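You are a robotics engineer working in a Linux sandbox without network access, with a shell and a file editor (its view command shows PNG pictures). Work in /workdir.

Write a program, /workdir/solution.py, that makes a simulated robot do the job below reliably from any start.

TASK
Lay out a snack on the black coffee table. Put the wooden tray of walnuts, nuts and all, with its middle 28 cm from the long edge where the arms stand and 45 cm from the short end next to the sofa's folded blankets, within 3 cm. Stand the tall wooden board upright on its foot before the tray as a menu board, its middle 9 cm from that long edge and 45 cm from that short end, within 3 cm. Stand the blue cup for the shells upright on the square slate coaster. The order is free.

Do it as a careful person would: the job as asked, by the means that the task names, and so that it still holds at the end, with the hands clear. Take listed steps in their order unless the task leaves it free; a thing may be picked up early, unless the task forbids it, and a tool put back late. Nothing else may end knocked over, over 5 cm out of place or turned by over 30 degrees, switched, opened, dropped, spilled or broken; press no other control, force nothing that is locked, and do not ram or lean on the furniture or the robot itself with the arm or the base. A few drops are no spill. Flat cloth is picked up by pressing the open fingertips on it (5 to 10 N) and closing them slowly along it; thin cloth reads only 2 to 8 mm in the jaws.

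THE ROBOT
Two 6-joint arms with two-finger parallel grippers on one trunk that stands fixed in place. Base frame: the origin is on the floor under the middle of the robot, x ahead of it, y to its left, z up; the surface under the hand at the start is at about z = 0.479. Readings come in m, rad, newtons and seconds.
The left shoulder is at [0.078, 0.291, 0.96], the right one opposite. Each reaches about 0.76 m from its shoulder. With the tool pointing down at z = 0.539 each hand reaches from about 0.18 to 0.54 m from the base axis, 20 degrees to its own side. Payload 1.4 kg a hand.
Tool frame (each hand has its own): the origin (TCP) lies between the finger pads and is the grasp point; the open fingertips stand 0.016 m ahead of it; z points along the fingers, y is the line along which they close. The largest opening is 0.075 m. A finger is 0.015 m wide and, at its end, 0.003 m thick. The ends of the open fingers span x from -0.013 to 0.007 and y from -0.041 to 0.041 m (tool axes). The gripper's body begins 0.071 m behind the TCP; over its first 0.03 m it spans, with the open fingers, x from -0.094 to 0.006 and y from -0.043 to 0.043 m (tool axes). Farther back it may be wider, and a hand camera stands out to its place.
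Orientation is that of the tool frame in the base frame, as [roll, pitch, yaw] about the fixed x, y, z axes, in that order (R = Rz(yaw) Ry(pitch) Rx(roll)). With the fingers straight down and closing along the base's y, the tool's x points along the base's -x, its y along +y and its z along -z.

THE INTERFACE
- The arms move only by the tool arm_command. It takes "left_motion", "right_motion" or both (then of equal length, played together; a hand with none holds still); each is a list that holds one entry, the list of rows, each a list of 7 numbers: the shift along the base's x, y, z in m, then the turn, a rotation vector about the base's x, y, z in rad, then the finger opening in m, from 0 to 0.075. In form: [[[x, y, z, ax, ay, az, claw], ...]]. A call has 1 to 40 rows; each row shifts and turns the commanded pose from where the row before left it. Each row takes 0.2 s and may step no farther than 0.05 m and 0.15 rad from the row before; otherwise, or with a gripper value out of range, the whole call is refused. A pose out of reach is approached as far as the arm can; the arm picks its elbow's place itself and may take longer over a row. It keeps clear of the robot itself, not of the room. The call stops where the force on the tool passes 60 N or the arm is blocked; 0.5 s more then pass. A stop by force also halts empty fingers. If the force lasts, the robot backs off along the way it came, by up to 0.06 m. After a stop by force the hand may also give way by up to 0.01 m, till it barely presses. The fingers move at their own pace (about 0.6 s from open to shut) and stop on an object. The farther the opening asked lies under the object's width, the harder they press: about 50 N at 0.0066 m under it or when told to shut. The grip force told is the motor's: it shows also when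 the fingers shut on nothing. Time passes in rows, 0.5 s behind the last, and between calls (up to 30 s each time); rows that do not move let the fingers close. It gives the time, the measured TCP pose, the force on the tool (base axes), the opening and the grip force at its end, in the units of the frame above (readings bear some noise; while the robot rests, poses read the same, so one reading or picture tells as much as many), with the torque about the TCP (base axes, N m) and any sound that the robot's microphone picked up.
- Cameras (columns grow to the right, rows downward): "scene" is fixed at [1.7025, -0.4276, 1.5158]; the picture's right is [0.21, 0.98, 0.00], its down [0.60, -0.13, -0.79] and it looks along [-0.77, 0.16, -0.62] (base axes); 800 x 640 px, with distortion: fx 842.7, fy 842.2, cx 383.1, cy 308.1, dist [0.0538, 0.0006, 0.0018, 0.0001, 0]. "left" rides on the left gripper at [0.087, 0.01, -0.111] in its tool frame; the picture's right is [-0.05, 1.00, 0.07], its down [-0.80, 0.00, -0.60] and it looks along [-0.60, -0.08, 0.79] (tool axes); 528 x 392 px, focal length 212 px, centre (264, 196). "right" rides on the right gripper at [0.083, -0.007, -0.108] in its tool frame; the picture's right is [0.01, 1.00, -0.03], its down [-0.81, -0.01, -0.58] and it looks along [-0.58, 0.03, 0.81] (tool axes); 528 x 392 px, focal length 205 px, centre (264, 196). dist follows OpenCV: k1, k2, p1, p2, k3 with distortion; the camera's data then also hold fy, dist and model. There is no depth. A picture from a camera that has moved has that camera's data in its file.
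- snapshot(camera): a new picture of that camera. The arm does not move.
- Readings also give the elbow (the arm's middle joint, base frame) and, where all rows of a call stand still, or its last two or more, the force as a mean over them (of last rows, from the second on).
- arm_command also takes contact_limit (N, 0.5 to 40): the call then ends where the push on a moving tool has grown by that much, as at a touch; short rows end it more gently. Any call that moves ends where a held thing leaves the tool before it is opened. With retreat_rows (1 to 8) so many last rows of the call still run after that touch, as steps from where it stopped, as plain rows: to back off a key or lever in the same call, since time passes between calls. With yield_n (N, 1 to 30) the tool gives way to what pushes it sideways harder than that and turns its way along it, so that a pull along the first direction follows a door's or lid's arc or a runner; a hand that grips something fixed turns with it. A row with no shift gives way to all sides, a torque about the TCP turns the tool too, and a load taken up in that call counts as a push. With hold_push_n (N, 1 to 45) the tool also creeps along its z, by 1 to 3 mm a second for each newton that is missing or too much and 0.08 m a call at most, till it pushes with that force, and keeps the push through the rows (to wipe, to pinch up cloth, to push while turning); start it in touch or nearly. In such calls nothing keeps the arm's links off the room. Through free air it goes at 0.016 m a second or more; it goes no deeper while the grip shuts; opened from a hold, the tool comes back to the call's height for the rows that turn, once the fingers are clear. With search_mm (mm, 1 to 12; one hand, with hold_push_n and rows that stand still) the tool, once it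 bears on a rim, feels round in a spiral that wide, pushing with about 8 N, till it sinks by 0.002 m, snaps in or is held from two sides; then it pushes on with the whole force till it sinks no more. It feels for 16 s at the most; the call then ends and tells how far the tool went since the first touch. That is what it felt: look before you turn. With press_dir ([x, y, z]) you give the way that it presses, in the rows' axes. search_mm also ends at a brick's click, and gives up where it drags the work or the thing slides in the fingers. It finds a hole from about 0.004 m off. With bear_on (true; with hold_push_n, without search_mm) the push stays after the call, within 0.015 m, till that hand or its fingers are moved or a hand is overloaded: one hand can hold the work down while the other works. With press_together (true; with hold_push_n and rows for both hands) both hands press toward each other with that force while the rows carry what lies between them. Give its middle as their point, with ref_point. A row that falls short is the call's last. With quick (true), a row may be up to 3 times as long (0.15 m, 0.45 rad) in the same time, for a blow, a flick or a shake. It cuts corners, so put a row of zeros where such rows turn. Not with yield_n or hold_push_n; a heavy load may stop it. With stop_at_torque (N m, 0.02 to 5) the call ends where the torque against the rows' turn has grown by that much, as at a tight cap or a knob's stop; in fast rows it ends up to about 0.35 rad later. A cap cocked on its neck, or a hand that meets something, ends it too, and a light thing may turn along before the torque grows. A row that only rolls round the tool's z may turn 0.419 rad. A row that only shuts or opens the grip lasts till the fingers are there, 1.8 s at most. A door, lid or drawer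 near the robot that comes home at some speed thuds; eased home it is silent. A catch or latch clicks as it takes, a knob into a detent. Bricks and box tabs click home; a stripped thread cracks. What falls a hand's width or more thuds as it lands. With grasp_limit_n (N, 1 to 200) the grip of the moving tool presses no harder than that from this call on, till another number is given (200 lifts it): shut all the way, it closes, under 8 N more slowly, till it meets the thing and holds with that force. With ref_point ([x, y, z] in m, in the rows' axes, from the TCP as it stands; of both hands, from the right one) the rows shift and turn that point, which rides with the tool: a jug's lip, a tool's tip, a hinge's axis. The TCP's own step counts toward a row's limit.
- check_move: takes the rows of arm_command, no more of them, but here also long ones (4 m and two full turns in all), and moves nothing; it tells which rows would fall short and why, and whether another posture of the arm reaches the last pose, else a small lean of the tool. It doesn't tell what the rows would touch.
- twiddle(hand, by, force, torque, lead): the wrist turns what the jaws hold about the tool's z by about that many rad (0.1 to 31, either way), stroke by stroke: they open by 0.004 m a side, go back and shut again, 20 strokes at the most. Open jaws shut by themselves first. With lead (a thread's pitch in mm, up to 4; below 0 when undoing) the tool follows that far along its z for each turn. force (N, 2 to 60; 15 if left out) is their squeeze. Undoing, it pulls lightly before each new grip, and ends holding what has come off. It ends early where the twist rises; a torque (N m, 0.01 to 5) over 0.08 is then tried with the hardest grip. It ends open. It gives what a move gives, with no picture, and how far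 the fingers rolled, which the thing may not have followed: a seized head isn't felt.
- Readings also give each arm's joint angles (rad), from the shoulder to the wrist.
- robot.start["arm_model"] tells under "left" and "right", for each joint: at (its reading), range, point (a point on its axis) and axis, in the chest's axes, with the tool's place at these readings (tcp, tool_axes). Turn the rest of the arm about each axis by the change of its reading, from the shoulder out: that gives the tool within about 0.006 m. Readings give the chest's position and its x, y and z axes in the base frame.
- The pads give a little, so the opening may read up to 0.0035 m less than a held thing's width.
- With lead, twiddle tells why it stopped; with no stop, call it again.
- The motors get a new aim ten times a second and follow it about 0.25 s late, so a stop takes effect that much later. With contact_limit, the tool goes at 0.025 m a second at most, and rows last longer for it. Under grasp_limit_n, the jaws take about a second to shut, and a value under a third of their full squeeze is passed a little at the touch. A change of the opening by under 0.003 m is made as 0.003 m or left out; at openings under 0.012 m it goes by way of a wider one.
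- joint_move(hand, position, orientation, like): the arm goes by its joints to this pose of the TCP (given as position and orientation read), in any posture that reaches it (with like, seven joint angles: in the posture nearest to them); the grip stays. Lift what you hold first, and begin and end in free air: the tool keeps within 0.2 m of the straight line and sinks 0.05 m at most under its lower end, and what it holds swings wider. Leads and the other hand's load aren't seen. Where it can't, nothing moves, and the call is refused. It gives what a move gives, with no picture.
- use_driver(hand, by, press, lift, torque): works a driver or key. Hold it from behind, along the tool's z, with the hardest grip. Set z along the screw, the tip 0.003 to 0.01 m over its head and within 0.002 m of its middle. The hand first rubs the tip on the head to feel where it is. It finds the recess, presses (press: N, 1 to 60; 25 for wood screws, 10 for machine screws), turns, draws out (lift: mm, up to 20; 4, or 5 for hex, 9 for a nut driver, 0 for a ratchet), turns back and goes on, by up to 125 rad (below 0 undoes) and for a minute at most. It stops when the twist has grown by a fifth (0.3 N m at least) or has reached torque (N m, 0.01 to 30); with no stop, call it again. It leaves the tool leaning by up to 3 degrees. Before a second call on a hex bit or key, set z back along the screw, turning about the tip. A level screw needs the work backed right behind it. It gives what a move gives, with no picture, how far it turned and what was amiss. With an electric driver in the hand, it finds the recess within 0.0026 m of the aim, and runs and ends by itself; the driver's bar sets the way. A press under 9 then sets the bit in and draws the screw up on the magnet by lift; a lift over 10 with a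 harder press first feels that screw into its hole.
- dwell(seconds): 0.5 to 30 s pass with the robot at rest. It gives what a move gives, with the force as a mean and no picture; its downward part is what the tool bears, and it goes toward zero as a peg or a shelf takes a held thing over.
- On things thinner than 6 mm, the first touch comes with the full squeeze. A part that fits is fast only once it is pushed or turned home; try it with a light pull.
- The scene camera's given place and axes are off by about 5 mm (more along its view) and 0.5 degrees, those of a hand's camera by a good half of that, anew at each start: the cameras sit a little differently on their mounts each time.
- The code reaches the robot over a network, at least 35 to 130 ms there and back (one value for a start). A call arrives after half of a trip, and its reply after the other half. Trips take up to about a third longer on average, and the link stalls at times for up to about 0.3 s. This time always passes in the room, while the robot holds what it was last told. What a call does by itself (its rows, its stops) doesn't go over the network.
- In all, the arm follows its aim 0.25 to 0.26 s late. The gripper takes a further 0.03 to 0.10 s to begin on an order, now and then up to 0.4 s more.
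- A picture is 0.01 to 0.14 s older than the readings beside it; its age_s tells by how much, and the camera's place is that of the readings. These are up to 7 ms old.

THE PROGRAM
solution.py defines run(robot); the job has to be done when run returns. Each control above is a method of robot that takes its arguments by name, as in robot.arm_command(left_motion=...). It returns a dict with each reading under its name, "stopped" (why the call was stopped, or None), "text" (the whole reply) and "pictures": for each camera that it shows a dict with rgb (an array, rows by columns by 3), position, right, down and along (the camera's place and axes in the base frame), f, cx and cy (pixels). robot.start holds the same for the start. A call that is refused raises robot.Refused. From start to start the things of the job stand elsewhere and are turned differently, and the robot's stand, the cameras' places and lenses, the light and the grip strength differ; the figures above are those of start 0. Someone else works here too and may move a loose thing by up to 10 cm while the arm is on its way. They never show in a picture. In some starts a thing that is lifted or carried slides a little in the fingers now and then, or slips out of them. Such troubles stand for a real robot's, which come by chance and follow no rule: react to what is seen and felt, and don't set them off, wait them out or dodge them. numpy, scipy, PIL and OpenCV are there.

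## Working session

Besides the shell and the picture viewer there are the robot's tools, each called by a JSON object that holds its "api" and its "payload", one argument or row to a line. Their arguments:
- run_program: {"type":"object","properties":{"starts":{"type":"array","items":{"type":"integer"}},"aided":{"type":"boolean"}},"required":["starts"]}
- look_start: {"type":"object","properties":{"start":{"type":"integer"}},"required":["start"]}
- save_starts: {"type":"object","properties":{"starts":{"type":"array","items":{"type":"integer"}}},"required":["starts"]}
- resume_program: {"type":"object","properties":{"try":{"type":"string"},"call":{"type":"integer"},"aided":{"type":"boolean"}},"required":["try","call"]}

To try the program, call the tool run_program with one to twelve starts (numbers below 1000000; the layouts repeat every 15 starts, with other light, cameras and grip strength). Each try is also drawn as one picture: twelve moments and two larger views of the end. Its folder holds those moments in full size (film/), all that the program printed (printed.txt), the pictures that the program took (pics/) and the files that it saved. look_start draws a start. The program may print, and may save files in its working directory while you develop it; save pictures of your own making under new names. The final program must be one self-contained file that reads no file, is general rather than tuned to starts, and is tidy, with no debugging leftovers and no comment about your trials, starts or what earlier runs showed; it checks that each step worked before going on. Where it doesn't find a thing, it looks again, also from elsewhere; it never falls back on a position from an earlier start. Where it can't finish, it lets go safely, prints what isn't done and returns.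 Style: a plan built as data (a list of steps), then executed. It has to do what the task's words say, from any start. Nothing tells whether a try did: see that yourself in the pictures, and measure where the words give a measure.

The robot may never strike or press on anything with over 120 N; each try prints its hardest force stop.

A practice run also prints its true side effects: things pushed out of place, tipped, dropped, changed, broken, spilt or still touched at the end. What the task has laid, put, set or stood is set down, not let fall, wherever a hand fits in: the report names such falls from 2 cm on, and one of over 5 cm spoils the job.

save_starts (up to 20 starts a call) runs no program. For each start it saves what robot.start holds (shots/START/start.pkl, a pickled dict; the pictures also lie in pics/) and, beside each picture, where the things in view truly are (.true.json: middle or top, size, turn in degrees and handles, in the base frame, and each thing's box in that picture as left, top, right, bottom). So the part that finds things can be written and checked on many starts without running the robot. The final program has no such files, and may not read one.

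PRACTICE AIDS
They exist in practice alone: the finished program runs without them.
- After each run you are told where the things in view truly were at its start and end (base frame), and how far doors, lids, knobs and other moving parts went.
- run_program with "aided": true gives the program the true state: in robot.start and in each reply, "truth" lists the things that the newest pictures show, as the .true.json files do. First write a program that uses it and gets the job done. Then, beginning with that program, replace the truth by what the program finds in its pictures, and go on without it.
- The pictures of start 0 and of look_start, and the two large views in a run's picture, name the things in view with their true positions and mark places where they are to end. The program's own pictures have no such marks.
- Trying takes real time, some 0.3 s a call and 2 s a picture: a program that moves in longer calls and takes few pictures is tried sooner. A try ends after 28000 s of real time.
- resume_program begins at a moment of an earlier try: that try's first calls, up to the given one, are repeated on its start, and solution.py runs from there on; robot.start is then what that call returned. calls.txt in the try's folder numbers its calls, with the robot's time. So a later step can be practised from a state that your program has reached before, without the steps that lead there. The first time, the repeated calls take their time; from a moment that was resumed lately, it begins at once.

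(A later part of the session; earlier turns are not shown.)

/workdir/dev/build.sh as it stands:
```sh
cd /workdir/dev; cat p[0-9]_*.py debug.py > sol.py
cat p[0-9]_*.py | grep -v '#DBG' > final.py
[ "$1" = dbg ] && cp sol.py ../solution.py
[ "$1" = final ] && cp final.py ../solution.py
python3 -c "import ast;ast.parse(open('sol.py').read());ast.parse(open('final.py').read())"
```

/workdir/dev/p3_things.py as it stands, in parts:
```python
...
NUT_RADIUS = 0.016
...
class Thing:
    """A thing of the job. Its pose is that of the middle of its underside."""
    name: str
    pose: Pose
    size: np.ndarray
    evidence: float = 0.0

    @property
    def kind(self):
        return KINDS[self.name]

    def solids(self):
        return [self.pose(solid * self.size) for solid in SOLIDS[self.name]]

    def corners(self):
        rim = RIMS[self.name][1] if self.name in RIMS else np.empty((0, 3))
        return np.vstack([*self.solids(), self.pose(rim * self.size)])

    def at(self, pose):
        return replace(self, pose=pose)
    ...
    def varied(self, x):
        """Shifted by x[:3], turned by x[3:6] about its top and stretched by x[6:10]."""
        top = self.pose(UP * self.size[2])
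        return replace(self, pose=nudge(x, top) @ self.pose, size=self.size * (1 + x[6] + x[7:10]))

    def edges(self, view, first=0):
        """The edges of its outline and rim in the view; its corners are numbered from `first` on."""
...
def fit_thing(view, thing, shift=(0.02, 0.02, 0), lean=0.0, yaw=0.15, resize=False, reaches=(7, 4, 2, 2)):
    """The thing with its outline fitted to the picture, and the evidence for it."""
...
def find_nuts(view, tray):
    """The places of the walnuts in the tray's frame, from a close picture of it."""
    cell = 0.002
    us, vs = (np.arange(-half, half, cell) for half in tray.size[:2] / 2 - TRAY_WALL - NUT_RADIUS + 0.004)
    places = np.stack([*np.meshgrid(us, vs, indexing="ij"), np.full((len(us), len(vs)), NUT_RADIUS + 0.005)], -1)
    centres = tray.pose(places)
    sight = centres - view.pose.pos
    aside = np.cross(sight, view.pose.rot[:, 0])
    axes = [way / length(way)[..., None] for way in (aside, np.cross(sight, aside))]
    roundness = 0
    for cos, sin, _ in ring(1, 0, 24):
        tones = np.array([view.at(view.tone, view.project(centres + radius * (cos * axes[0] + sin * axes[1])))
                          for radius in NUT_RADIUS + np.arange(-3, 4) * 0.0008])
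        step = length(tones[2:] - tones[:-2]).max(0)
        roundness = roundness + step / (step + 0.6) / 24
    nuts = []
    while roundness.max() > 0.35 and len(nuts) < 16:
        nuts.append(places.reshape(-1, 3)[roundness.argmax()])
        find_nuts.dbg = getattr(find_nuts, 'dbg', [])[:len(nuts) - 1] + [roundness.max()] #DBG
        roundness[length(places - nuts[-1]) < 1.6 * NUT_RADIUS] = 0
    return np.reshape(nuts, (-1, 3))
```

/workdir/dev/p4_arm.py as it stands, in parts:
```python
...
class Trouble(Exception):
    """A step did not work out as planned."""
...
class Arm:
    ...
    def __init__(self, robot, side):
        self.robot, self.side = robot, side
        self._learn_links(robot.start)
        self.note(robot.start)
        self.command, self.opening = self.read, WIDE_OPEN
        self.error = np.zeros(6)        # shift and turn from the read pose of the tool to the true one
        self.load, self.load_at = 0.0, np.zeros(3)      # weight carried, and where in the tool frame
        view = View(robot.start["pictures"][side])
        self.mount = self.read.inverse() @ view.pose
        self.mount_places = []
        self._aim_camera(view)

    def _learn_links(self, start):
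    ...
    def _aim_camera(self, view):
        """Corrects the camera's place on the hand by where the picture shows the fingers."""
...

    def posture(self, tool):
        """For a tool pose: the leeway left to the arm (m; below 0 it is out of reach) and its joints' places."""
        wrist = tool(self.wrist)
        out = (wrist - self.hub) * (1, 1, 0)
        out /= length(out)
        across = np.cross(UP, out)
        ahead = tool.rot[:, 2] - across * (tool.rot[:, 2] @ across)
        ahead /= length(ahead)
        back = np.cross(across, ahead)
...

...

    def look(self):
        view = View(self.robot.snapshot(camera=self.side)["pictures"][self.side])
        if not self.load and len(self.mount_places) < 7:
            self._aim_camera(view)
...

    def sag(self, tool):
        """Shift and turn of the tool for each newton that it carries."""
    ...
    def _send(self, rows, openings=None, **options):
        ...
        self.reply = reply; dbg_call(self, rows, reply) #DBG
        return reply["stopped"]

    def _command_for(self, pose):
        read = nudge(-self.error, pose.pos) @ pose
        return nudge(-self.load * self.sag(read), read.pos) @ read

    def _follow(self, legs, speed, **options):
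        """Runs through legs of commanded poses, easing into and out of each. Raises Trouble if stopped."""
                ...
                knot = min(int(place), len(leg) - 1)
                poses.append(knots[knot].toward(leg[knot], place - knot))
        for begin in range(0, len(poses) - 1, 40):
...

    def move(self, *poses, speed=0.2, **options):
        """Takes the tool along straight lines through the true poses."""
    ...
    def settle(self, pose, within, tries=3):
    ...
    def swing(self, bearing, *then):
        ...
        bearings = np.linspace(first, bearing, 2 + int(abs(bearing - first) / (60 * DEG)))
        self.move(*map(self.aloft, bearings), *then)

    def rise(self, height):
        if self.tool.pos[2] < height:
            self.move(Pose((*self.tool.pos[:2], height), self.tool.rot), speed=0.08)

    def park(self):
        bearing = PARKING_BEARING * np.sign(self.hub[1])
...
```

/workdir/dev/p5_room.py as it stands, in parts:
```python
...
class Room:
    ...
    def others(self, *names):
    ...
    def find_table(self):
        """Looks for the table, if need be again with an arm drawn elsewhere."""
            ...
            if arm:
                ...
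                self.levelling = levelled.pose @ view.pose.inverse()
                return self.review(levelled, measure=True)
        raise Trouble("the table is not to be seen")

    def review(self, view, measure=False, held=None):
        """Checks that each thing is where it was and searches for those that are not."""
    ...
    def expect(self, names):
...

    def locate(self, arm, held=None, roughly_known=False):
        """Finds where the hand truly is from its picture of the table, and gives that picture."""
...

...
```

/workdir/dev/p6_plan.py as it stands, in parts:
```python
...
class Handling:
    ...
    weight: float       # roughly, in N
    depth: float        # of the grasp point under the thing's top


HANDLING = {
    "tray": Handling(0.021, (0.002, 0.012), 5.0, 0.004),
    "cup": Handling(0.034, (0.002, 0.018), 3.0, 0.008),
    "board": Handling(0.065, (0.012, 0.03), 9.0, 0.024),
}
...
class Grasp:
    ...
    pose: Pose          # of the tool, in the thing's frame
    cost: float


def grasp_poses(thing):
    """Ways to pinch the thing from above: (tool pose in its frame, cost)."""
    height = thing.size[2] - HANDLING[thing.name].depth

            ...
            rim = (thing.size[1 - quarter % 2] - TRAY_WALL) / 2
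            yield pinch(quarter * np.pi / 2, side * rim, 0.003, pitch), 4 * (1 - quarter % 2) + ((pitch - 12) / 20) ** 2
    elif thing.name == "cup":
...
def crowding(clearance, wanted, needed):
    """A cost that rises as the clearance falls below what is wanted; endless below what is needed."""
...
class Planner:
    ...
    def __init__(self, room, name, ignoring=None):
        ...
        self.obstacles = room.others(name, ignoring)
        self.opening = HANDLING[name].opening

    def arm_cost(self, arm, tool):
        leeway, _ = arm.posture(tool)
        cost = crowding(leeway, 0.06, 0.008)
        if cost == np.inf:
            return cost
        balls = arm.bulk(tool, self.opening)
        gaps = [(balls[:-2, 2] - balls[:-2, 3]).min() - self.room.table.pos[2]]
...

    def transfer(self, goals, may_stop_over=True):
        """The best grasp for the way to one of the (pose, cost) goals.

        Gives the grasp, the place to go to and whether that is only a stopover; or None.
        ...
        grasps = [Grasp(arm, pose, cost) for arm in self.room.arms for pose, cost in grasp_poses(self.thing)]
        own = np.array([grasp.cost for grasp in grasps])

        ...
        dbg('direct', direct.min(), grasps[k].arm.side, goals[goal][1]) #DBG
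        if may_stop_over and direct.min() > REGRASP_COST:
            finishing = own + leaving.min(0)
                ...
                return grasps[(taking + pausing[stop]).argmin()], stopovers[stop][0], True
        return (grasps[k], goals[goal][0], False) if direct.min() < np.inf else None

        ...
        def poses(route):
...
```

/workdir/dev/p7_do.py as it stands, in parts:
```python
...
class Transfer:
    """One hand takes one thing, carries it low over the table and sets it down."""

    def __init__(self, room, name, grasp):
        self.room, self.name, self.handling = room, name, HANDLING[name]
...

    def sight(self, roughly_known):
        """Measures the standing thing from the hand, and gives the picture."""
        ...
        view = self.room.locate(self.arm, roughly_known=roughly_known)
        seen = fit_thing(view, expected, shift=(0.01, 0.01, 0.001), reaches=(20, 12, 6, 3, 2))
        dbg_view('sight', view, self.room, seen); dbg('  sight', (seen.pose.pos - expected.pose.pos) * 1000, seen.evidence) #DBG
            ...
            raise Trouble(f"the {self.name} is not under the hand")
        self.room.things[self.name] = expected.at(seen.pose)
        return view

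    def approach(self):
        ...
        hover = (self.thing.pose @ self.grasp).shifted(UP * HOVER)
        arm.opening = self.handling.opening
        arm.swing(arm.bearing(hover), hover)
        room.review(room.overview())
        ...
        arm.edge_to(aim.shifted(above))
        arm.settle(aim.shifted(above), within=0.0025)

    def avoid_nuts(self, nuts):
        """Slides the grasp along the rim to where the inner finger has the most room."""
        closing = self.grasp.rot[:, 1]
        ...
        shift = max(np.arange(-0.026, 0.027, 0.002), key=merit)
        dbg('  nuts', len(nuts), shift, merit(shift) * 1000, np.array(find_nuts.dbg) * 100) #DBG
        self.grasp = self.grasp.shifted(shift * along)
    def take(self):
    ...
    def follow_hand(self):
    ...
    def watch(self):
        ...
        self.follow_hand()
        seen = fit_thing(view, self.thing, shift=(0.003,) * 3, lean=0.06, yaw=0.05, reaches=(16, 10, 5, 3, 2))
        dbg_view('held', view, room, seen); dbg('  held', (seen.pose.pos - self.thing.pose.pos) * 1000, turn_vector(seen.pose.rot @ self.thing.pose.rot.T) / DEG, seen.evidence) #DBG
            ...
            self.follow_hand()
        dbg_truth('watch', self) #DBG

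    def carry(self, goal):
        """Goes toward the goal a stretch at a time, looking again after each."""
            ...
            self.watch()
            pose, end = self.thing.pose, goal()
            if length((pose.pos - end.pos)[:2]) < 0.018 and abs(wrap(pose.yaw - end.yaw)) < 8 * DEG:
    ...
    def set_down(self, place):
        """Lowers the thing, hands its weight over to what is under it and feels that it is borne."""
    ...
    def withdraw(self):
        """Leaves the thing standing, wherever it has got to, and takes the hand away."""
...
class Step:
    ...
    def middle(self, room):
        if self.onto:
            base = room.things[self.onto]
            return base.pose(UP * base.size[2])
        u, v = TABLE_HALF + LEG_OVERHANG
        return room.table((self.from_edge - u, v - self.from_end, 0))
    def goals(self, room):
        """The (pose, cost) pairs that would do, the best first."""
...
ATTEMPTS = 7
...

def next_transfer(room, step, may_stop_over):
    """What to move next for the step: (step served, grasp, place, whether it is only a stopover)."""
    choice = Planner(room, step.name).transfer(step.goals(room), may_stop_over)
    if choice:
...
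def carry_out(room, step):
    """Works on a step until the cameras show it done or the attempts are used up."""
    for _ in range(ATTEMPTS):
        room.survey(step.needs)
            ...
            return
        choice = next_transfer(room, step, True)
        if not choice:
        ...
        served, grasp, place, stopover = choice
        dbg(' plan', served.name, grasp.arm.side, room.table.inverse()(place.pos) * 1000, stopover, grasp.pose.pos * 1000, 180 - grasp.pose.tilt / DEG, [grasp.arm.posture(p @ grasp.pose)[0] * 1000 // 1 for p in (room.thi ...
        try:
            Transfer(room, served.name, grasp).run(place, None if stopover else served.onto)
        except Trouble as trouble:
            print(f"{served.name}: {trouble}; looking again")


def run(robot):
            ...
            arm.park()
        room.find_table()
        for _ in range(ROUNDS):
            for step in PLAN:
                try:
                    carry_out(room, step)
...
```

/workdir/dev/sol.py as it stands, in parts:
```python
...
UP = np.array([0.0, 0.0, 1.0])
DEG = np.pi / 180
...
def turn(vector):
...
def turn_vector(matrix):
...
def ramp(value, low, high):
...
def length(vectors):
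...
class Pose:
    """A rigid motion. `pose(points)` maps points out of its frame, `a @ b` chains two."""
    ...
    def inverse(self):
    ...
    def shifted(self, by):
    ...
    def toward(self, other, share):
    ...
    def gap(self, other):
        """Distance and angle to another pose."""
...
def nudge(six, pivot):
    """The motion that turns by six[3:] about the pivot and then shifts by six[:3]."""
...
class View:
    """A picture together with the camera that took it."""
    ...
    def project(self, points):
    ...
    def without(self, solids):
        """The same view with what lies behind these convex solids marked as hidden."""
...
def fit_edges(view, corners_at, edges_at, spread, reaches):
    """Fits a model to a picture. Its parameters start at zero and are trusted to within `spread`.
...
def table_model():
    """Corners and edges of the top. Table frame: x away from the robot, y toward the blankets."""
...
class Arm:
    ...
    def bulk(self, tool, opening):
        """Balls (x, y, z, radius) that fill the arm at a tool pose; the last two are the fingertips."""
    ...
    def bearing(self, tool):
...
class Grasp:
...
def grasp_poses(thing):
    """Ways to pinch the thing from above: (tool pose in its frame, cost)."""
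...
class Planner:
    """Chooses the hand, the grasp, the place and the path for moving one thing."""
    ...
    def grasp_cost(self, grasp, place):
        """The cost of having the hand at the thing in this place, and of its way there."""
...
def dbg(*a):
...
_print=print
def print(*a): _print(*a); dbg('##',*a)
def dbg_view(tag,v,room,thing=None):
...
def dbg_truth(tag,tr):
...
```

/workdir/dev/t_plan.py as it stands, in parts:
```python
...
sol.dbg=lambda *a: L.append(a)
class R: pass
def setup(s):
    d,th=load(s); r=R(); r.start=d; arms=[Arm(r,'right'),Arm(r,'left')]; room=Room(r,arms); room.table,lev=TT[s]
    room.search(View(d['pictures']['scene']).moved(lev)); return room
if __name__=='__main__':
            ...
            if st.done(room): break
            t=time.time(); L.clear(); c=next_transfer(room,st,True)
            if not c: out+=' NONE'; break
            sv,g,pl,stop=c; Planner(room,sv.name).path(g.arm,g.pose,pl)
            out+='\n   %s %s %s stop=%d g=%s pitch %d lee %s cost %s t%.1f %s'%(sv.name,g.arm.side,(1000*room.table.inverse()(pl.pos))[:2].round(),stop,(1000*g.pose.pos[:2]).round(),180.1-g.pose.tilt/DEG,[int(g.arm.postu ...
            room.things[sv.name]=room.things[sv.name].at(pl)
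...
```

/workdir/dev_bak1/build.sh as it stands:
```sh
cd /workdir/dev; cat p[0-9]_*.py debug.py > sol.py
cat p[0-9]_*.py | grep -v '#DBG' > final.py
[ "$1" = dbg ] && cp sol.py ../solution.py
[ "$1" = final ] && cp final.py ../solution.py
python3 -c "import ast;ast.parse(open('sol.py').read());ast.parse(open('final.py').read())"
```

```bash
cd /workdir/dev && python3 - <<'E'
def sub(f,*pairs):
    s=open(f).read()
    for a,b in zip(pairs[::2],pairs[1::2]):
        assert s.count(a)==1,(f,a,s.count(a))
        s=s.replace(a,b)
    open(f,'w').write(s)
open('ed.py','w').write('''def sub(f,*pairs):
    s=open(f).read()
    for a,b in zip(pairs[::2],pairs[1::2]):
        assert s.count(a)==1,(f,a,s.count(a))
        s=s.replace(a,b)
    open(f,'w').write(s)
def between(f,a,b,new):
    s=open(f).read(); assert s.count(a)==1,(f,a,s.count(a)); i=s.index(a); j=s.index(b,i) if b else len(s)
    open(f,'w').write(s[:i]+new+s[j:])
''')
from ed import *
sub('p3_things.py','''        tones = np.array([view.at(view.tone, view.project(centres + radius * (cos * axes[0] + sin * axes[1])))
                          for radius in NUT_RADIUS + np.arange(-3, 4) * 0.0008])
        step = length(tones[2:] - tones[:-2]).max(0)
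        roundness = roundness + step / (step + 0.6) / 24
    nuts = []
    while roundness.max() > 0.35 and len(nuts) < 16:
''','''        pixels = [view.project(centres + radius * (cos * axes[0] + sin * axes[1]))
                  for radius in NUT_RADIUS + np.arange(-3, 4) * 0.0008]
        tones = np.array([view.at(view.tone, circle) for circle in pixels])
        step = length(tones[2:] - tones[:-2]).max(0) * view.at(view.free, pixels[-1])
        roundness = roundness + step / (step + 0.6)
    nuts, enough = [], 0.84 * roundness.max()
    while roundness.max() > enough:
''',"        find_nuts.dbg = getattr(find_nuts, 'dbg', [])[:len(nuts) - 1] + [roundness.max()] #DBG\n","")

sub('p4_arm.py','''        view = View(robot.start["pictures"][side])
        self.mount = self.read.inverse() @ view.pose
        self.mount_places = []
        self._aim_camera(view)
''','''        picture = robot.start["pictures"][side]
        self.mount = self.read.inverse() @ View(picture).pose
        self.mount_places = []
        self.first_view = self.look(picture)
''','''    def look(self):
        view = View(self.robot.snapshot(camera=self.side)["pictures"][self.side])
        if not self.load and len(self.mount_places) < 7:''','''    def look(self, picture=None):
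        view = View(picture or self.robot.snapshot(camera=self.side)["pictures"][self.side])
        if self.opening and len(self.mount_places) < 7:''',
'''    def posture(self, tool):''','''    def reading(self, tool):
        """What the pose reads when the tool truly is there."""
        return nudge(-self.error, tool.pos) @ tool

    def posture(self, tool):''',
'''        read = nudge(-self.error, pose.pos) @ pose
        return nudge(-self.load * self.sag(read), read.pos) @ read
''','''        read = self.reading(pose)
        return nudge(-self.load * self.sag(read), read.pos) @ read

    def _within_reach(self, pose):
        """The pose, drawn level toward the shoulder by as much as the arm is too short for it."""
        _, (shoulder, _, knuckle, _, _) = self.posture(pose)
        out = (knuckle - shoulder) * (1, 1, 0)
        farthest = np.sqrt(max((self.upper + self.fore - 0.001) ** 2 - (knuckle - shoulder)[2] ** 2, 0))
        return pose.shifted(out * min(0, farthest / length(out) - 1))
''','''        return reply["stopped"]
''','''        return reply["stopped"] or ("is out of reach" if "out of reach" in reply["text"] else None)
''','''                poses.append(knots[knot].toward(leg[knot], place - knot))''','''                poses.append(self._within_reach(knots[knot].toward(leg[knot], place - knot)))''',
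'''        self.move(*map(self.aloft, bearings), *then)
''','''        self.move(*map(self.aloft, bearings), *then)
        distance, angle = self.command.gap(self.read)
        if distance > 0.016 or angle > 3 * DEG:     # a stop has shifted the robot's own commanded pose
            dbg('RESYNC', distance, angle / DEG) #DBG
            aim, self.command = self.command, self.read
            self._follow([[aim]], 0.1)
''')

between('p5_room.py','    def locate(self',None,'''    def locate(self, arm, view=None, held=None, roughly_known=False):
        """Finds where the hand truly is from its picture of the table, and gives that picture."""
        view = view or arm.look()
        tool = view.pose @ arm.mount.inverse()
        read = arm.reading(tool)
        around = view.without(self.things[held].solids()) if held else view
        marks = [thing for thing in self.others(held) if (view.pose.inverse()(thing.corners())[:, 2] > 0.01).all()]
        table_corners, table_edges = table_model()
        groups = [self.table(table_corners)] + [thing.corners() for thing in marks]
        corners, firsts = np.vstack(groups), np.cumsum([len(group) for group in groups])

        def fit(guess, spread, reaches):
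            def motion(x):
                return nudge(x, guess.pos) @ guess @ tool.inverse()

            def edges_at(x):
                moved = view.moved(motion(x))
                return table_edges + [edge for thing, first in zip(marks, firsts) for edge in thing.edges(moved, first)]

            x, evidence, _ = fit_edges(around, lambda x: motion(x).inverse()(corners), edges_at,
                                       np.repeat(spread, 3), reaches)
            return evidence, motion(x) @ tool

        if roughly_known:
            fits = [fit(tool, (0.004, 0.02), reaches) for reaches in ((8, 4, 2, 2), (18, 9, 4, 2, 2))]
        else:
            fits = [fit(guess, (0.008, 0.06), reaches) for guess in (tool, read)
                    for reaches in ((30, 20, 12, 6, 3, 2), (14, 8, 4, 2))]
        evidence, true = max(fits, key=lambda pair: pair[0])
        error = np.r_[true.pos - read.pos, turn_vector(true.rot @ read.rot.T)]
        if evidence > 0.17 and length(error[:3]) < 0.05 and length(error[3:]) < 12 * DEG:
            arm.error = error
            view.pose = true @ arm.mount
        dbg_view('loc', view, self); dbg('  loc', error[:3] * 1000, error[3:] / DEG, np.array([100 * f[0] for f in fits])) #DBG
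        return view

''')
sub('p5_room.py','''                return self.review(levelled, measure=True)
''','''                self.review(levelled, measure=True)
                return
''')

sub('p6_plan.py','''4 * (1 - quarter % 2)''','''10 * (1 - quarter % 2)''','''        leeway, _ = arm.posture(tool)
        cost = crowding(leeway, 0.06, 0.008)
''','''        leeway, _ = arm.posture(arm.reading(tool))
        cost = crowding(leeway, 0.06, 0.0) + 3 * crowding(leeway, 0.016, 0.0)
''','''    def transfer(self, goals, may_stop_over=True):
        """The best grasp for the way to one of the (pose, cost) goals.
''','''    def transfer(self, goals, failed=()):
        """The best grasp for the way to one of the (pose, cost) goals, if it can be unlike the failed ones.
''','''own = np.array([grasp.cost for grasp in grasps])''','''own = np.array([grasp.cost + sum(map(grasp.is_like, failed)) for grasp in grasps])''',
"if may_stop_over and direct","if direct",'''    cost: float

''','''    cost: float

    def is_like(self, other):
        return self.arm is other.arm and self.pose.rot[:, 1] @ other.pose.rot[:, 1] > np.cos(30 * DEG)

''')

sub('p7_do.py','''shift=(0.01, 0.01, 0.001), reaches=(20, 12, 6, 3, 2))''','''shift=(0.01, 0.01, 0.001), resize=True, reaches=(20, 12, 6, 3, 2))''',
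'''        self.room.things[self.name] = expected.at(seen.pose)
''','''        self.room.things[self.name] = replace(seen, evidence=expected.evidence)
''',', np.array(find_nuts.dbg) * 100)',')',
'''def next_transfer(room, step, may_stop_over):''','''def next_transfer(room, step, failed):''',"transfer(step.goals(room), may_stop_over)","transfer(step.goals(room), failed)",
"next_transfer(room, step, True)","next_transfer(room, step, failed)",'''    for _ in range(ATTEMPTS):''','''    failed = []
    for _ in range(ATTEMPTS):''','''            print(f"{served.name}: {trouble}; looking again")
''','''            print(f"{served.name}: {trouble}; looking again")
            failed.append(grasp)
''')
between('p7_do.py','    def __init__(self, room, name, grasp):','    def sight(','''    def __init__(self, room, name, grasp, place, onto=None):
        """The place moves along with the thing named by `onto`, if any."""
        self.room, self.name, self.handling = room, name, HANDLING[name]
        self.arm, self.grasp = grasp.arm, grasp.pose
        self.place, self.onto = place, onto

    @property
    def thing(self):
        return self.room.things[self.name]

    def goal(self):
        if not self.onto:
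            return self.place
        self.room.expect([self.onto])
        return Pose(self.room.things[self.onto].top, self.place.rot)

    def run(self):
        try:
            self.approach()
            self.take()
            self.carry()
            self.set_down(self.goal())
        finally:
            self.withdraw()

''')
between('p7_do.py','        seen = fit_thing(view, self.thing, shift=(0.003,)',"        dbg_truth('watch'",'''        seen = max((fit_thing(view, self.thing.at(self.thing.pose.shifted(-UP * slide)), shift=(0.003,) * 3,
                              lean=self.handling.wobble, yaw=0.05, reaches=(20, 10, 5, 3, 2))
                    for slide in (0, 0.006, 0.012)), key=lambda fit: fit.evidence - 4 * fit.pose.gap(self.thing.pose)[0])
        dbg_view('held', view, room, seen); dbg('  held', (seen.pose.pos - self.thing.pose.pos) * 1000, turn_vector(seen.pose.rot @ self.thing.pose.rot.T) / DEG, seen.evidence) #DBG
        if seen.evidence > 0.25:
            self.grasp = seen.pose.inverse() @ arm.tool
            self.follow_hand()
        if self.onto in room.things:
            base = room.things[self.onto]
            seen = fit_thing(view.without(self.thing.solids()), base, shift=(0.005, 0.005, 0), yaw=0.03, reaches=(16, 8, 4, 2))
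            dbg('  base', (seen.pose.pos - base.pose.pos) * 1000, seen.evidence) #DBG
            if seen.evidence > 0.3:
                room.things[self.onto] = base.at(seen.pose)
''')
sub('p7_do.py',"def carry(self, goal):","def carry(self):","self.thing.pose, goal()","self.thing.pose, self.goal()",
"Transfer(room, served.name, grasp).run(place, None if stopover else served.onto)","Transfer(room, served.name, grasp, place, None if stopover else served.onto).run()",
'''            base = room.things[self.onto]
            return base.pose(UP * base.size[2])
''','''            return room.things[self.onto].top
''','''        room.find_table()
''','''        room.find_table()
        for arm in arms:
            room.locate(arm, arm.first_view)
''','''        arm.settle(aim.shifted(above), within=0.0025)
''','''        arm.settle(aim.shifted(above), within=0.0025)
        if length((arm.tool.pos - aim.pos)[:2]) > self.handling.opening / 3:
            raise Trouble(f"the hand does not get over the {self.name}")
''')
sub('p3_things.py','''    def solids(self):''','''    @property
    def top(self):
        return self.pose(UP * self.size[2])

    def solids(self):''','''        top = self.pose(UP * self.size[2])
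        return replace(self, pose=nudge(x, top)''','''        return replace(self, pose=nudge(x, self.top)''')
sub('p6_plan.py','''    depth: float        # of the grasp point under the thing's top
''','''    depth: float        # of the grasp point under the thing's top
    wobble: float       # by how much it may come to lean in the fingers between two looks
''',"5.0, 0.004)","5.0, 0.004, 0.06)","3.0, 0.008)","3.0, 0.008, 0.06)","9.0, 0.024)","9.0, 0.024, 0.02)")
sub('t_plan.py','next_transfer(room,st,True)','next_transfer(room,st,[])',"; return room","\n    for a in arms: room.locate(a,a.first_view)\n    sol._print(*[x[1:] for x in L if x[0]=='  loc']); return room","class R: pass","sol.dbg_view=lambda *a:0\nclass R: pass")
E
sh build.sh dbg; python3 t_plan.py 2>&1 | sed 's/array//g' | cut -c1-220
```

```text
(([-7.6,  3.3, -4.9]), ([ 0.3, -1.5,  0.6]), ([36.3, 36.3, 36.3, 36.3])) (([ -3.3,  10.9, -12.1]), ([ 2.2, -0.6, -4.1]), ([45.5, 30.2, 45.5, 30.2]))
0    tray right [-86. 145.] stop=0 g=[-72.  -3.] pitch 32 lee [46, 28] cost [3.6] t1.8 [0.3, 0.32]
(([ -1.7,  -1.7, -12.1]), ([-1.9,  1.2, -2.2]), ([36.5, 36.4, 36.5, 36.4])) (([ -0.9,  -0.5, -15.2]), ([-0.1,  1.4, -0.6]), ([40.7, 40.7, 40.7, 40.7]))
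1    tray right [-78. 153.] stop=0 g=[-72.  -3.] pitch 26 lee [45, 22] cost [1.6] t2.3 [0.29, 0.3]
(([-12. ,  -6.3,  -1. ]), ([-2.8, -4.9, -5.3]), ([32. , 12.2, 32. , 12.2])) (([-11.8,  -1.4,  -4.8]), ([-1.2, -5.1,  0.1]), ([41., 41., 41., 41.]))
2    tray right [-86. 145.] stop=0 g=[-72.  -3.] pitch 32 lee [48, 38] cost [5.9] t1.4 [0.33, 0.36]
   board left [-276.  161.] stop=0 g=[-0.  3.] pitch 22 lee [120, 102] cost [1.6] t2.5 [0.41, 0.41]
(([ 3.6,  2.2, -9.1]), ([-0.3, -2.8,  3. ]), ([31.5, 31.4, 31.5, 31.4])) (([  1.7,   5.6, -10.8]), ([-1.1, -0.5,  1.3]), ([39.7, 39.7, 39.7, 39.7]))
3    tray right [-78. 153.] stop=0 g=[-72.  -3.] pitch 32 lee [48, 22] cost [2.3] t2.0 [0.3, 0.31]
(([1.6, 3.4, 5.3]), ([0.5, 3.1, 0.8]), ([31. , 30.5, 31. , 30.5])) (([ 7.7, 10.1,  1.2]), ([ 3. ,  0.6, -0.8]), ([38.6, 22.1, 38.6, 22.1]))
4    tray right [-78. 153.] stop=0 g=[-72.  -3.] pitch 26 lee [48, 28] cost [1.3] t1.8 [0.29, 0.3]
(([  7.4, -16.6,   8.4]), ([-1.4,  1.6, -2.7]), ([47.2, 46.6, 47.2, 46.6])) (([ 5.3, -4. ,  9.9]), ([ 2.9, -0.1, -5.7]), ([36.5, 16.4, 36.5, 16.4]))
5    tray right [-86. 145.] stop=0 g=[-72.  -3.] pitch 32 lee [45, 18] cost [4.4] t2.7 [0.31, 0.34]
(([-9.7, -4. , -0.6]), ([ 1.6, -0.1, -5.3]), ([43.1, 43.1, 43.1, 43.1])) (([-12.7,  -6.3,  -3.2]), ([ 0. , -0.9,  0.7]), ([40. , 39.9, 40. , 39.9]))
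6    tray right [-78. 153.] stop=0 g=[-72.  -3.] pitch 26 lee [56, 45] cost [1.5] t2.7 [0.41, 0.42]
(([-11.4, -12.2,  -6.5]), ([0.3, 1.8, 4.1]), ([34.1, 34.3, 34.1, 34.3])) (([-14.2,  -3.5, -15. ]), ([ 2.7,  1.4, -1.2]), ([40.9, 16.6, 40.9, 16.6]))
7    tray right [-78. 153.] stop=0 g=[-72.  -3.] pitch 26 lee [55, 35] cost [2.0] t2.7 [0.32, 0.33]
(([-3.3, -7.7, -2.6]), ([-0.8, -0.4, -1.5]), ([37.1, 37.1, 37.1, 37.1])) (([ 0.3,  2.1, -1.6]), ([ 3.8,  2.5, -3.3]), ([39.4, 20.4, 39.4, 20.4]))
8    cup right [-278. -217.] stop=0 g=[-4. 33.] pitch 14 lee [72, 83] cost [inf, inf, inf, inf, inf, 23.8, 0.0] t6.6 [0.1, 0.1]
   tray right [-200.  141.] stop=1 g=[ -3. -97.] pitch 32 lee [9, 47] cost [inf, 24.2] t2.3 [0.43, 0.46]
   tray left [-78. 153.] stop=0 g=[-72.   3.] pitch 12 lee [60, 31] cost [0.4] t2.2 [0.15, 0.15]
(([-4.3, -2.2,  2.8]), ([-1.9,  1.8,  1.8]), ([40.4, 40.5, 40.4, 40.5])) (([ -8.6,   1.3, -10.5]), ([-1. , -1.6,  2.3]), ([39., 31., 39., 31.]))
9    tray right [-78. 153.] stop=0 g=[-72.  -3.] pitch 26 lee [49, 35] cost [1.3] t2.7 [0.3, 0.31]
(([-3.5, -8.5,  7.2]), ([-1.5, -2.8,  4.9]), ([33.8, 34. , 33.8, 34. ])) (([ 6.8, -6.8,  1.9]), ([-0.6,  0.5,  2.8]), ([45.4, 45.4, 45.4, 45.4]))
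10    tray right [-200.  141.] stop=1 g=[-72.  -3.] pitch 26 lee [41, 46] cost [25.8, 8.1] t2.6 [0.43, 0.44]
   tray left [-78. 153.] stop=0 g=[-72.   3.] pitch 12 lee [59, 42] cost [0.4] t2.4 [0.15, 0.15]
(([  3.9, -12.7,   4.8]), ([-2.4,  0.8, -1.9]), ([35.5, 34.7, 35.5, 34.7])) (([ 8.5, -2.5, -0.9]), ([ 3.4, -0.6,  0.5]), ([40.8, 40.7, 40.8, 40.7]))
11    tray right [-200.  104.] stop=1 g=[-72.  -3.] pitch 12 lee [40, 49] cost [10.1, 6.8] t3.1 [0.34, 0.34]
   tray left [-78. 153.] stop=0 g=[-72.   3.] pitch 12 lee [61, 48] cost [0.2] t2.6 [0.15, 0.15]
(([ -8. , -10.4,  -3.3]), ([-2.9, -1.8, -0.2]), ([27. , 33.3, 27. , 33.3])) (([-2.7,  7.6, -5.8]), ([ 1.5, -0.9, -1. ]), ([38. , 38.1, 38. , 38.1]))
12    tray right [-200.  141.] stop=1 g=[-72.  -3.] pitch 32 lee [19, 38] cost [inf, 21.6] t1.1 [0.41, 0.42]
   tray left [-90. 153.] stop=0 g=[-72.   3.] pitch 32 lee [52, 11] cost [8.0, 14.4] t1.5 [0.14, 0.17]
(([-3.4, -4.7, -0.3]), ([-0.7, -1.1,  0.2]), ([48.2, 48.1, 48.2, 48.1])) (([-0.2,  1.7,  0.1]), ([ 2.6,  1.1, -0.9]), ([44.1, 44.2, 44.1, 44.2]))
13    tray right [-90. 153.] stop=0 g=[-72.  -3.] pitch 32 lee [53, 40] cost [3.0] t1.7 [0.47, 0.48]
(([-5.4,  6.1,  1. ]), ([ 1.6, -5. , -3. ]), ([41.4, 27.6, 41.4, 27.6])) (([-7.8,  4.6, -2.3]), ([-1.6,  2.5,  2.5]), ([43.9, 43.9, 43.9, 43.9]))
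14    tray right [-200.  141.] stop=1 g=[-72.  -3.] pitch 32 lee [31, 51] cost [inf, 18.5] t1.7 [0.4, 0.41]
   tray left [-90. 153.] stop=0 g=[-72.   3.] pitch 26 lee [61, 29] cost [2.7] t1.5 [0.17, 0.18]
```

```bash
cd /workdir/dev && cat > t_p2.py <<'E'
from t_plan import *
def brk(P,arm,tool):
    balls=arm.bulk(tool,P.opening); o={'lee':int(1000*arm.posture(arm.reading(tool))[0])}
    for t in P.obstacles:
        if t.name=='box': t=replace(t,size=t.size+(0.04,0.02,0.02))
        d=t.distance(balls[:,:3])-balls[:,3]
        if d.min()<.035 and t.name!='coaster': o[t.name]=(int(1000*d.min()),int(d.argmin()))
    return o
for s in map(int,sys.argv[1:]):
    room=setup(s); P=Planner(room,'tray'); arm=room.arms[0]
    for pose,c in grasp_poses(P.thing):
        tool=P.thing.pose@pose
        if room.table.inverse()(tool.pos)[0]<-0.11 and tool.rot[1,0]<0:
            hover,aloft=tool.shifted(UP*HOVER),arm.aloft(arm.bearing(tool))
            sol._print(s%15,'pitch',round(180-pose.tilt/DEG),'%.1f'%P.grasp_cost(Grasp(arm,pose,c),P.thing.pose),brk(P,arm,tool),[brk(P,arm,hover.toward(aloft,k)) for k in (0,.3,.6)])
E
python3 t_p2.py 23 27 29 17 | grep -v array
```

```text
8 pitch 8 inf {'lee': -41} [{'lee': -13}, {'lee': 51}, {'lee': 78}]
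8 pitch 2 inf {'lee': -26} [{'lee': 1}, {'lee': 65}, {'lee': 85}]
8 pitch 12 inf {'lee': -16, 'cup': (34, 16)} [{'lee': 11}, {'lee': 78}, {'lee': 92}]
8 pitch 20 inf {'lee': -10, 'cup': (26, 16)} [{'lee': 17}, {'lee': 87}, {'lee': 97}]
8 pitch 26 inf {'lee': -9, 'cup': (24, 16)} [{'lee': 19}, {'lee': 93}, {'lee': 102}]
8 pitch 32 inf {'lee': -9, 'cup': (26, 16)} [{'lee': 20}, {'lee': 99}, {'lee': 106}]
12 pitch 8 inf {'lee': -42} [{'lee': -13}, {'lee': 50}, {'lee': 75}]
12 pitch 2 inf {'lee': -23} [{'lee': 5}, {'lee': 67}, {'lee': 83}]
12 pitch 12 inf {'lee': -9} [{'lee': 20}, {'lee': 82}, {'lee': 91}]
12 pitch 20 inf {'lee': 0} [{'lee': 29}, {'lee': 94}, {'lee': 98}]
12 pitch 26 8.3 {'lee': 3} [{'lee': 34}, {'lee': 102}, {'lee': 102}]
12 pitch 32 6.0 {'lee': 6} [{'lee': 38}, {'lee': 108}, {'lee': 107}]
14 pitch 8 inf {'lee': -31} [{'lee': -2}, {'lee': 53}, {'lee': 67}]
14 pitch 2 inf {'lee': -16} [{'lee': 11}, {'lee': 66}, {'lee': 73}]
14 pitch 12 inf {'lee': -5} [{'lee': 22}, {'lee': 79}, {'lee': 80}]
14 pitch 20 11.8 {'lee': 0} [{'lee': 28}, {'lee': 88}, {'lee': 85}]
14 pitch 26 9.2 {'lee': 2} [{'lee': 31}, {'lee': 94}, {'lee': 89}]
14 pitch 32 8.6 {'lee': 3} [{'lee': 32}, {'lee': 100}, {'lee': 93}]
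2 pitch 8 1.6 {'lee': 19} [{'lee': 52}, {'lee': 84}, {'lee': 74}]
2 pitch 2 0.9 {'lee': 30} [{'lee': 62}, {'lee': 91}, {'lee': 79}]
2 pitch 12 0.7 {'lee': 36} [{'lee': 60}, {'lee': 98}, {'lee': 85}]
2 pitch 20 0.6 {'lee': 37} [{'lee': 55}, {'lee': 99}, {'lee': 90}]
2 pitch 26 0.7 {'lee': 35} [{'lee': 51}, {'lee': 98}, {'lee': 93}]
2 pitch 32 0.9 {'lee': 32} [{'lee': 46}, {'lee': 96}, {'lee': 97}]
```

```bash
cd /workdir/dev && python3 - <<'E'
from ed import *
between('p4_arm.py','    def _within_reach','    def _follow','''    def leaning(self, pose, most):
        """The pose with the fingertips swung outward along their closing line as far as reach demands."""
        closing = pose.rot[:, 1] * (1, 1, 0)
        axis = np.cross(closing, UP) / length(closing) * np.sign(closing @ (pose.pos - self.hub))
        for angle in np.arange(0, most + DEG / 4, DEG / 2):
            leant = Pose(pose.pos, turn(angle * axis) @ pose.rot)
            if self.posture(leant)[0] > 0.004:
                break
        return leant

    def _within_reach(self, pose):
        """The pose, leant as far as allowed and then drawn in by as much as the arm is too short for it."""
        pose = self.leaning(pose, self.may_lean)
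        _, (shoulder, _, knuckle, _, _) = self.posture(pose)
        out = (knuckle - shoulder) * (1, 1, 0)
        farthest = np.sqrt(max((self.upper + self.fore - 0.001) ** 2 - (knuckle - shoulder)[2] ** 2, 0))
        return pose.shifted(out * min(0, farthest / length(out) - 1))

''')
sub('p4_arm.py','''        picture = robot.start''','''        self.may_lean = 0.0
        picture = robot.start''')
sub('p6_plan.py','''    wobble: float       # by how much it may come to lean in the fingers between two looks
''','''    wobble: float       # by how much it may come to lean in the fingers between two looks
    tip: float = 0.0    # by how much it may be tipped where an upright hand would not reach
''',"5.0, 0.004, 0.06)","5.0, 0.004, 0.06, tip=11 * DEG)",'''        leeway, _ = arm.posture(arm.reading(tool))
        cost = crowding(leeway, 0.06, 0.0) + 3 * crowding(leeway, 0.016, 0.0)
        if cost == np.inf:
            return cost
''','''        read = arm.reading(tool)
        leeway, _ = arm.posture(read)
        if leeway < 0.003 and (leeway < -0.05 or arm.posture(arm.leaning(read, self.handling.tip))[0] < 0.003):
            return np.inf
        cost = 2 * ramp(leeway, 0.06, 0.01) ** 2 + 150 * max(0.01 - leeway, 0)
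''',"self.opening = HANDLING[name].opening","self.handling = HANDLING[name]","arm.bulk(tool, self.opening)","arm.bulk(tool, self.handling.opening)")
sub('p7_do.py',"        arm.opening = self.handling.opening\n","        arm.opening, arm.may_lean = self.handling.opening, self.handling.tip\n",
"grasp.arm.posture(p @ grasp.pose)[0] * 1000 // 1","int(grasp.arm.posture(grasp.arm.reading(p @ grasp.pose))[0] * 1000)")
sub('t_plan.py',"g.arm.posture(p@g.pose)","g.arm.posture(g.arm.reading(p@g.pose))","sol._print(*[x[1:] for x in L if x[0]=='  loc']); ","")
E
sh build.sh dbg; python3 t_plan.py 2>&1 | cut -c1-220
```

```text
0    tray right [-78. 153.] stop=0 g=[-72.  -3.] pitch 32 lee [45, 12] cost [3.3] t4.3 [0.34, 0.38]
1    tray right [-78. 153.] stop=0 g=[-72.  -3.] pitch 26 lee [49, 30] cost [1.6] t4.2 [0.29, 0.3]
2    tray right [-86. 145.] stop=0 g=[-72.  -3.] pitch 32 lee [32, 11] cost [4.9] t3.9 [0.33, 0.36]
   board left [-276.  161.] stop=0 g=[-0.  3.] pitch 22 lee [102, 85] cost [1.6] t2.5 [0.41, 0.41]
3    tray right [-78. 153.] stop=0 g=[-72.  -3.] pitch 32 lee [50, 25] cost [2.3] t4.2 [0.3, 0.31]
4    tray right [-78. 153.] stop=0 g=[-72.  -3.] pitch 26 lee [50, 38] cost [1.2] t4.1 [0.29, 0.3]
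5    tray right [-86. 145.] stop=0 g=[-72.  -3.] pitch 32 lee [44, 13] cost [4.2] t5.8 [0.31, 0.34]
6    tray right [-78. 153.] stop=0 g=[-72.  -3.] pitch 26 lee [48, 34] cost [1.5] t5.1 [0.41, 0.42]
7    tray right [-78. 153.] stop=0 g=[-72.  -3.] pitch 26 lee [57, 30] cost [2.0] t5.4 [0.32, 0.33]
8    tray right [-200.  141.] stop=1 g=[-72.  -3.] pitch 26 lee [-9, 37] cost [inf, 13.1] t3.8 [0.45, 0.59]
   tray left [-78. 153.] stop=0 g=[-72.   3.] pitch 12 lee [62, 44] cost [0.4] t3.6 [0.15, 0.15]
9    tray right [-78. 153.] stop=0 g=[-72.  -3.] pitch 26 lee [49, 38] cost [1.2] t5.0 [0.3, 0.31]
10    tray right [-86. 145.] stop=0 g=[-72.  -3.] pitch 32 lee [35, -8] cost [7.7, 8.0] t5.1 [0.34, 0.43]
11    tray right [-86. 145.] stop=0 g=[-72.  -3.] pitch 32 lee [44, 4] cost [5.4] t4.9 [0.32, 0.36]
12    tray right [-200.  141.] stop=1 g=[-72.  -3.] pitch 32 lee [6, 33] cost [inf, 16.6] t3.0 [0.41, 0.42]
   tray left [-90. 153.] stop=0 g=[-72.   3.] pitch 32 lee [53, 0] cost [6.1, 12.5] t3.6 [0.13, 0.18]
13    tray right [-90. 153.] stop=0 g=[-72.  -3.] pitch 32 lee [51, 34] cost [3.0] t2.9 [0.47, 0.48]
14    tray right [-200.  141.] stop=1 g=[-72.  -3.] pitch 26 lee [2, 40] cost [18.8, 12.9] t3.3 [0.4, 0.41]
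   tray left [-90. 153.] stop=0 g=[-72.   3.] pitch 26 lee [61, 26] cost [2.6] t2.9 [0.17, 0.18]
```

{"api": "run_program", "payload": {
  "starts": [12,8,14],
  "aided": true
}}

```text
start 12: the program ran to its end; ended at 264 s after 182 calls; force stops 0; side effects: none; picture: runs/011_start12/film.png
truly, at the start (base frame, m): nut tray middle [0.61, -0.184, 0.492], turned -95.0 degrees; coffee table top top [0.668, -0.093, 0.477], turned -95.0 degrees; bread board on its foot middle [0.57, 0.362, 0.661], turned -5.0 degrees; stoneware cup middle [0.333, -0.245, 0.52], turned -16.0 degrees; slate coaster middle [0.469, -0.135, 0.48], turned -87.0 degrees; walnut middle [0.564, -0.202, 0.499], turned -15.0 degrees; walnut middle [0.568, -0.158, 0.499], turned -55.0 degrees; walnut middle [0.561, -0.246, 0.499], turned 25.0 degrees; walnut middle [0.572, -0.114, 0.499], turned -95.0 degrees; walnut middle [0.609, -0.206, 0.499], turned 145.0 degrees; walnut middle [0.611, -0.162, 0.499], turned 105.0 degrees; walnut middle [0.604, -0.249, 0.499], turned -175.0 degrees; walnut middle [0.616, -0.118, 0.499], turned 65.0 degrees; walnut middle [0.652, -0.209, 0.499], turned -55.0 degrees; walnut middle [0.655, -0.166, 0.499], turned -95.0 degrees; walnut middle [0.648, -0.253, 0.499], turned -15.0 degrees
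truly, at the end (base frame, m): nut tray middle [0.59, 0.065, 0.492], turned -95.0 degrees; coffee table top top [0.668, -0.093, 0.477], turned -95.0 degrees; bread board on its foot middle [0.418, 0.074, 0.661], turned -95.0 degrees; stoneware cup middle [0.333, -0.245, 0.52], turned -16.0 degrees; slate coaster middle [0.443, -0.102, 0.48], turned -82.0 degrees
tray: the right arm stopped in row 12 (right hand): the held thing left the tool; the commanded pose is now the measured one; looking again
tray: the right arm stopped in row 14 (right hand): the held thing left the tool; the commanded pose is now the measured one; looking again
tray: the left arm stopped in row 1 (left hand): the held thing left the tool; the commanded pose is now the measured one; looking again
cup: no hand has a clear way to move the cup
cup: no hand has a clear way to move the cup
cup: no hand has a clear way to move the cup
tray: done, 15 mm from its mark
cup: NOT done
board: done, 3 mm from its mark

start 8: the program ran to its end; ended at 213 s after 158 calls; force stops 0; side effects: none; picture: runs/011_start8/film.png
truly, at the start (base frame, m): nut tray middle [0.611, -0.116, 0.498], turned -84.0 degrees; coffee table top top [0.65, -0.016, 0.483], turned -84.0 degrees; bread board on its foot middle [0.392, 0.409, 0.66], turned 6.0 degrees; stoneware cup middle [0.479, -0.25, 0.526], turned 72.0 degrees; slate coaster middle [0.427, -0.089, 0.486], turned 42.0 degrees; walnut middle [0.57, -0.143, 0.505], turned -4.0 degrees; walnut middle [0.565, -0.099, 0.504], turned -44.0 degrees; walnut middle [0.575, -0.187, 0.505], turned 36.0 degrees; walnut middle [0.56, -0.055, 0.505], turned -84.0 degrees; walnut middle [0.609, -0.094, 0.505], turned 116.0 degrees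; walnut middle [0.615, -0.138, 0.505], turned 156.0 degrees; walnut middle [0.618, -0.182, 0.505], turned -164.0 degrees; walnut middle [0.604, -0.05, 0.505], turned 76.0 degrees; walnut middle [0.658, -0.133, 0.505], turned -44.0 degrees; walnut middle [0.652, -0.09, 0.505], turned -84.0 degrees
truly, at the end (base frame, m): nut tray middle [0.557, 0.117, 0.498], turned -83.0 degrees; coffee table top top [0.65, -0.016, 0.483], turned -84.0 degrees; bread board on its foot middle [0.367, 0.105, 0.66], turned -85.0 degrees; stoneware cup middle [0.426, -0.088, 0.532], turned 87.0 degrees; slate coaster middle [0.427, -0.089, 0.486], turned 42.0 degrees
truly, parts that move: keepsake box hasp turns from 0 (shut) to 100 (open) degrees: -0 at the start, -0 to -0 on the way, -0 at the end
tray: done, 8 mm from its mark
cup: done, 2 mm from its mark
board: done, 8 mm from its mark

start 14: the program ran to its end; ended at 238 s after 176 calls; force stops 0; side effects: none; picture: runs/011_start14/film.png
truly, at the start (base frame, m): nut tray middle [0.602, -0.183, 0.505], turned -92.0 degrees; coffee table top top [0.655, -0.089, 0.49], turned -92.0 degrees; bread board on its foot middle [0.448, 0.382, 0.68], turned -2.0 degrees; stoneware cup middle [0.337, -0.327, 0.532], turned 91.0 degrees; slate coaster middle [0.436, -0.155, 0.493], turned 52.0 degrees; walnut middle [0.559, -0.16, 0.511], turned -52.0 degrees; walnut middle [0.56, -0.115, 0.512], turned -92.0 degrees; walnut middle [0.557, -0.204, 0.512], turned -12.0 degrees; walnut middle [0.556, -0.248, 0.512], turned 28.0 degrees; walnut middle [0.602, -0.161, 0.512], turned 108.0 degrees; walnut middle [0.604, -0.117, 0.512], turned 68.0 degrees; walnut middle [0.602, -0.205, 0.512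], turned 148.0 degrees; walnut middle [0.6, -0.249, 0.512], turned -172.0 degrees; walnut middle [0.646, -0.163, 0.512], turned -92.0 degrees; walnut middle [0.648, -0.118, 0.512], turned -132.0 degrees; walnut middle [0.645, -0.206, 0.512], turned -52.0 degrees
truly, at the end (base frame, m): nut tray middle [0.568, 0.059, 0.505], turned -91.0 degrees; coffee table top top [0.655, -0.089, 0.49], turned -92.0 degrees; bread board on its foot middle [0.392, 0.077, 0.68], turned -92.0 degrees; stoneware cup middle [0.444, -0.155, 0.538], turned 91.0 degrees; slate coaster middle [0.436, -0.155, 0.493], turned 52.0 degrees
truly, parts that move: keepsake box hasp turns from 0 (shut) to 100 (open) degrees: -0 at the start, -0 to -0 on the way, -0 at the end
cup: the cup is not under the hand; looking again
tray: done, 14 mm from its mark
cup: done, 10 mm from its mark
board: done, 12 mm from its mark
```

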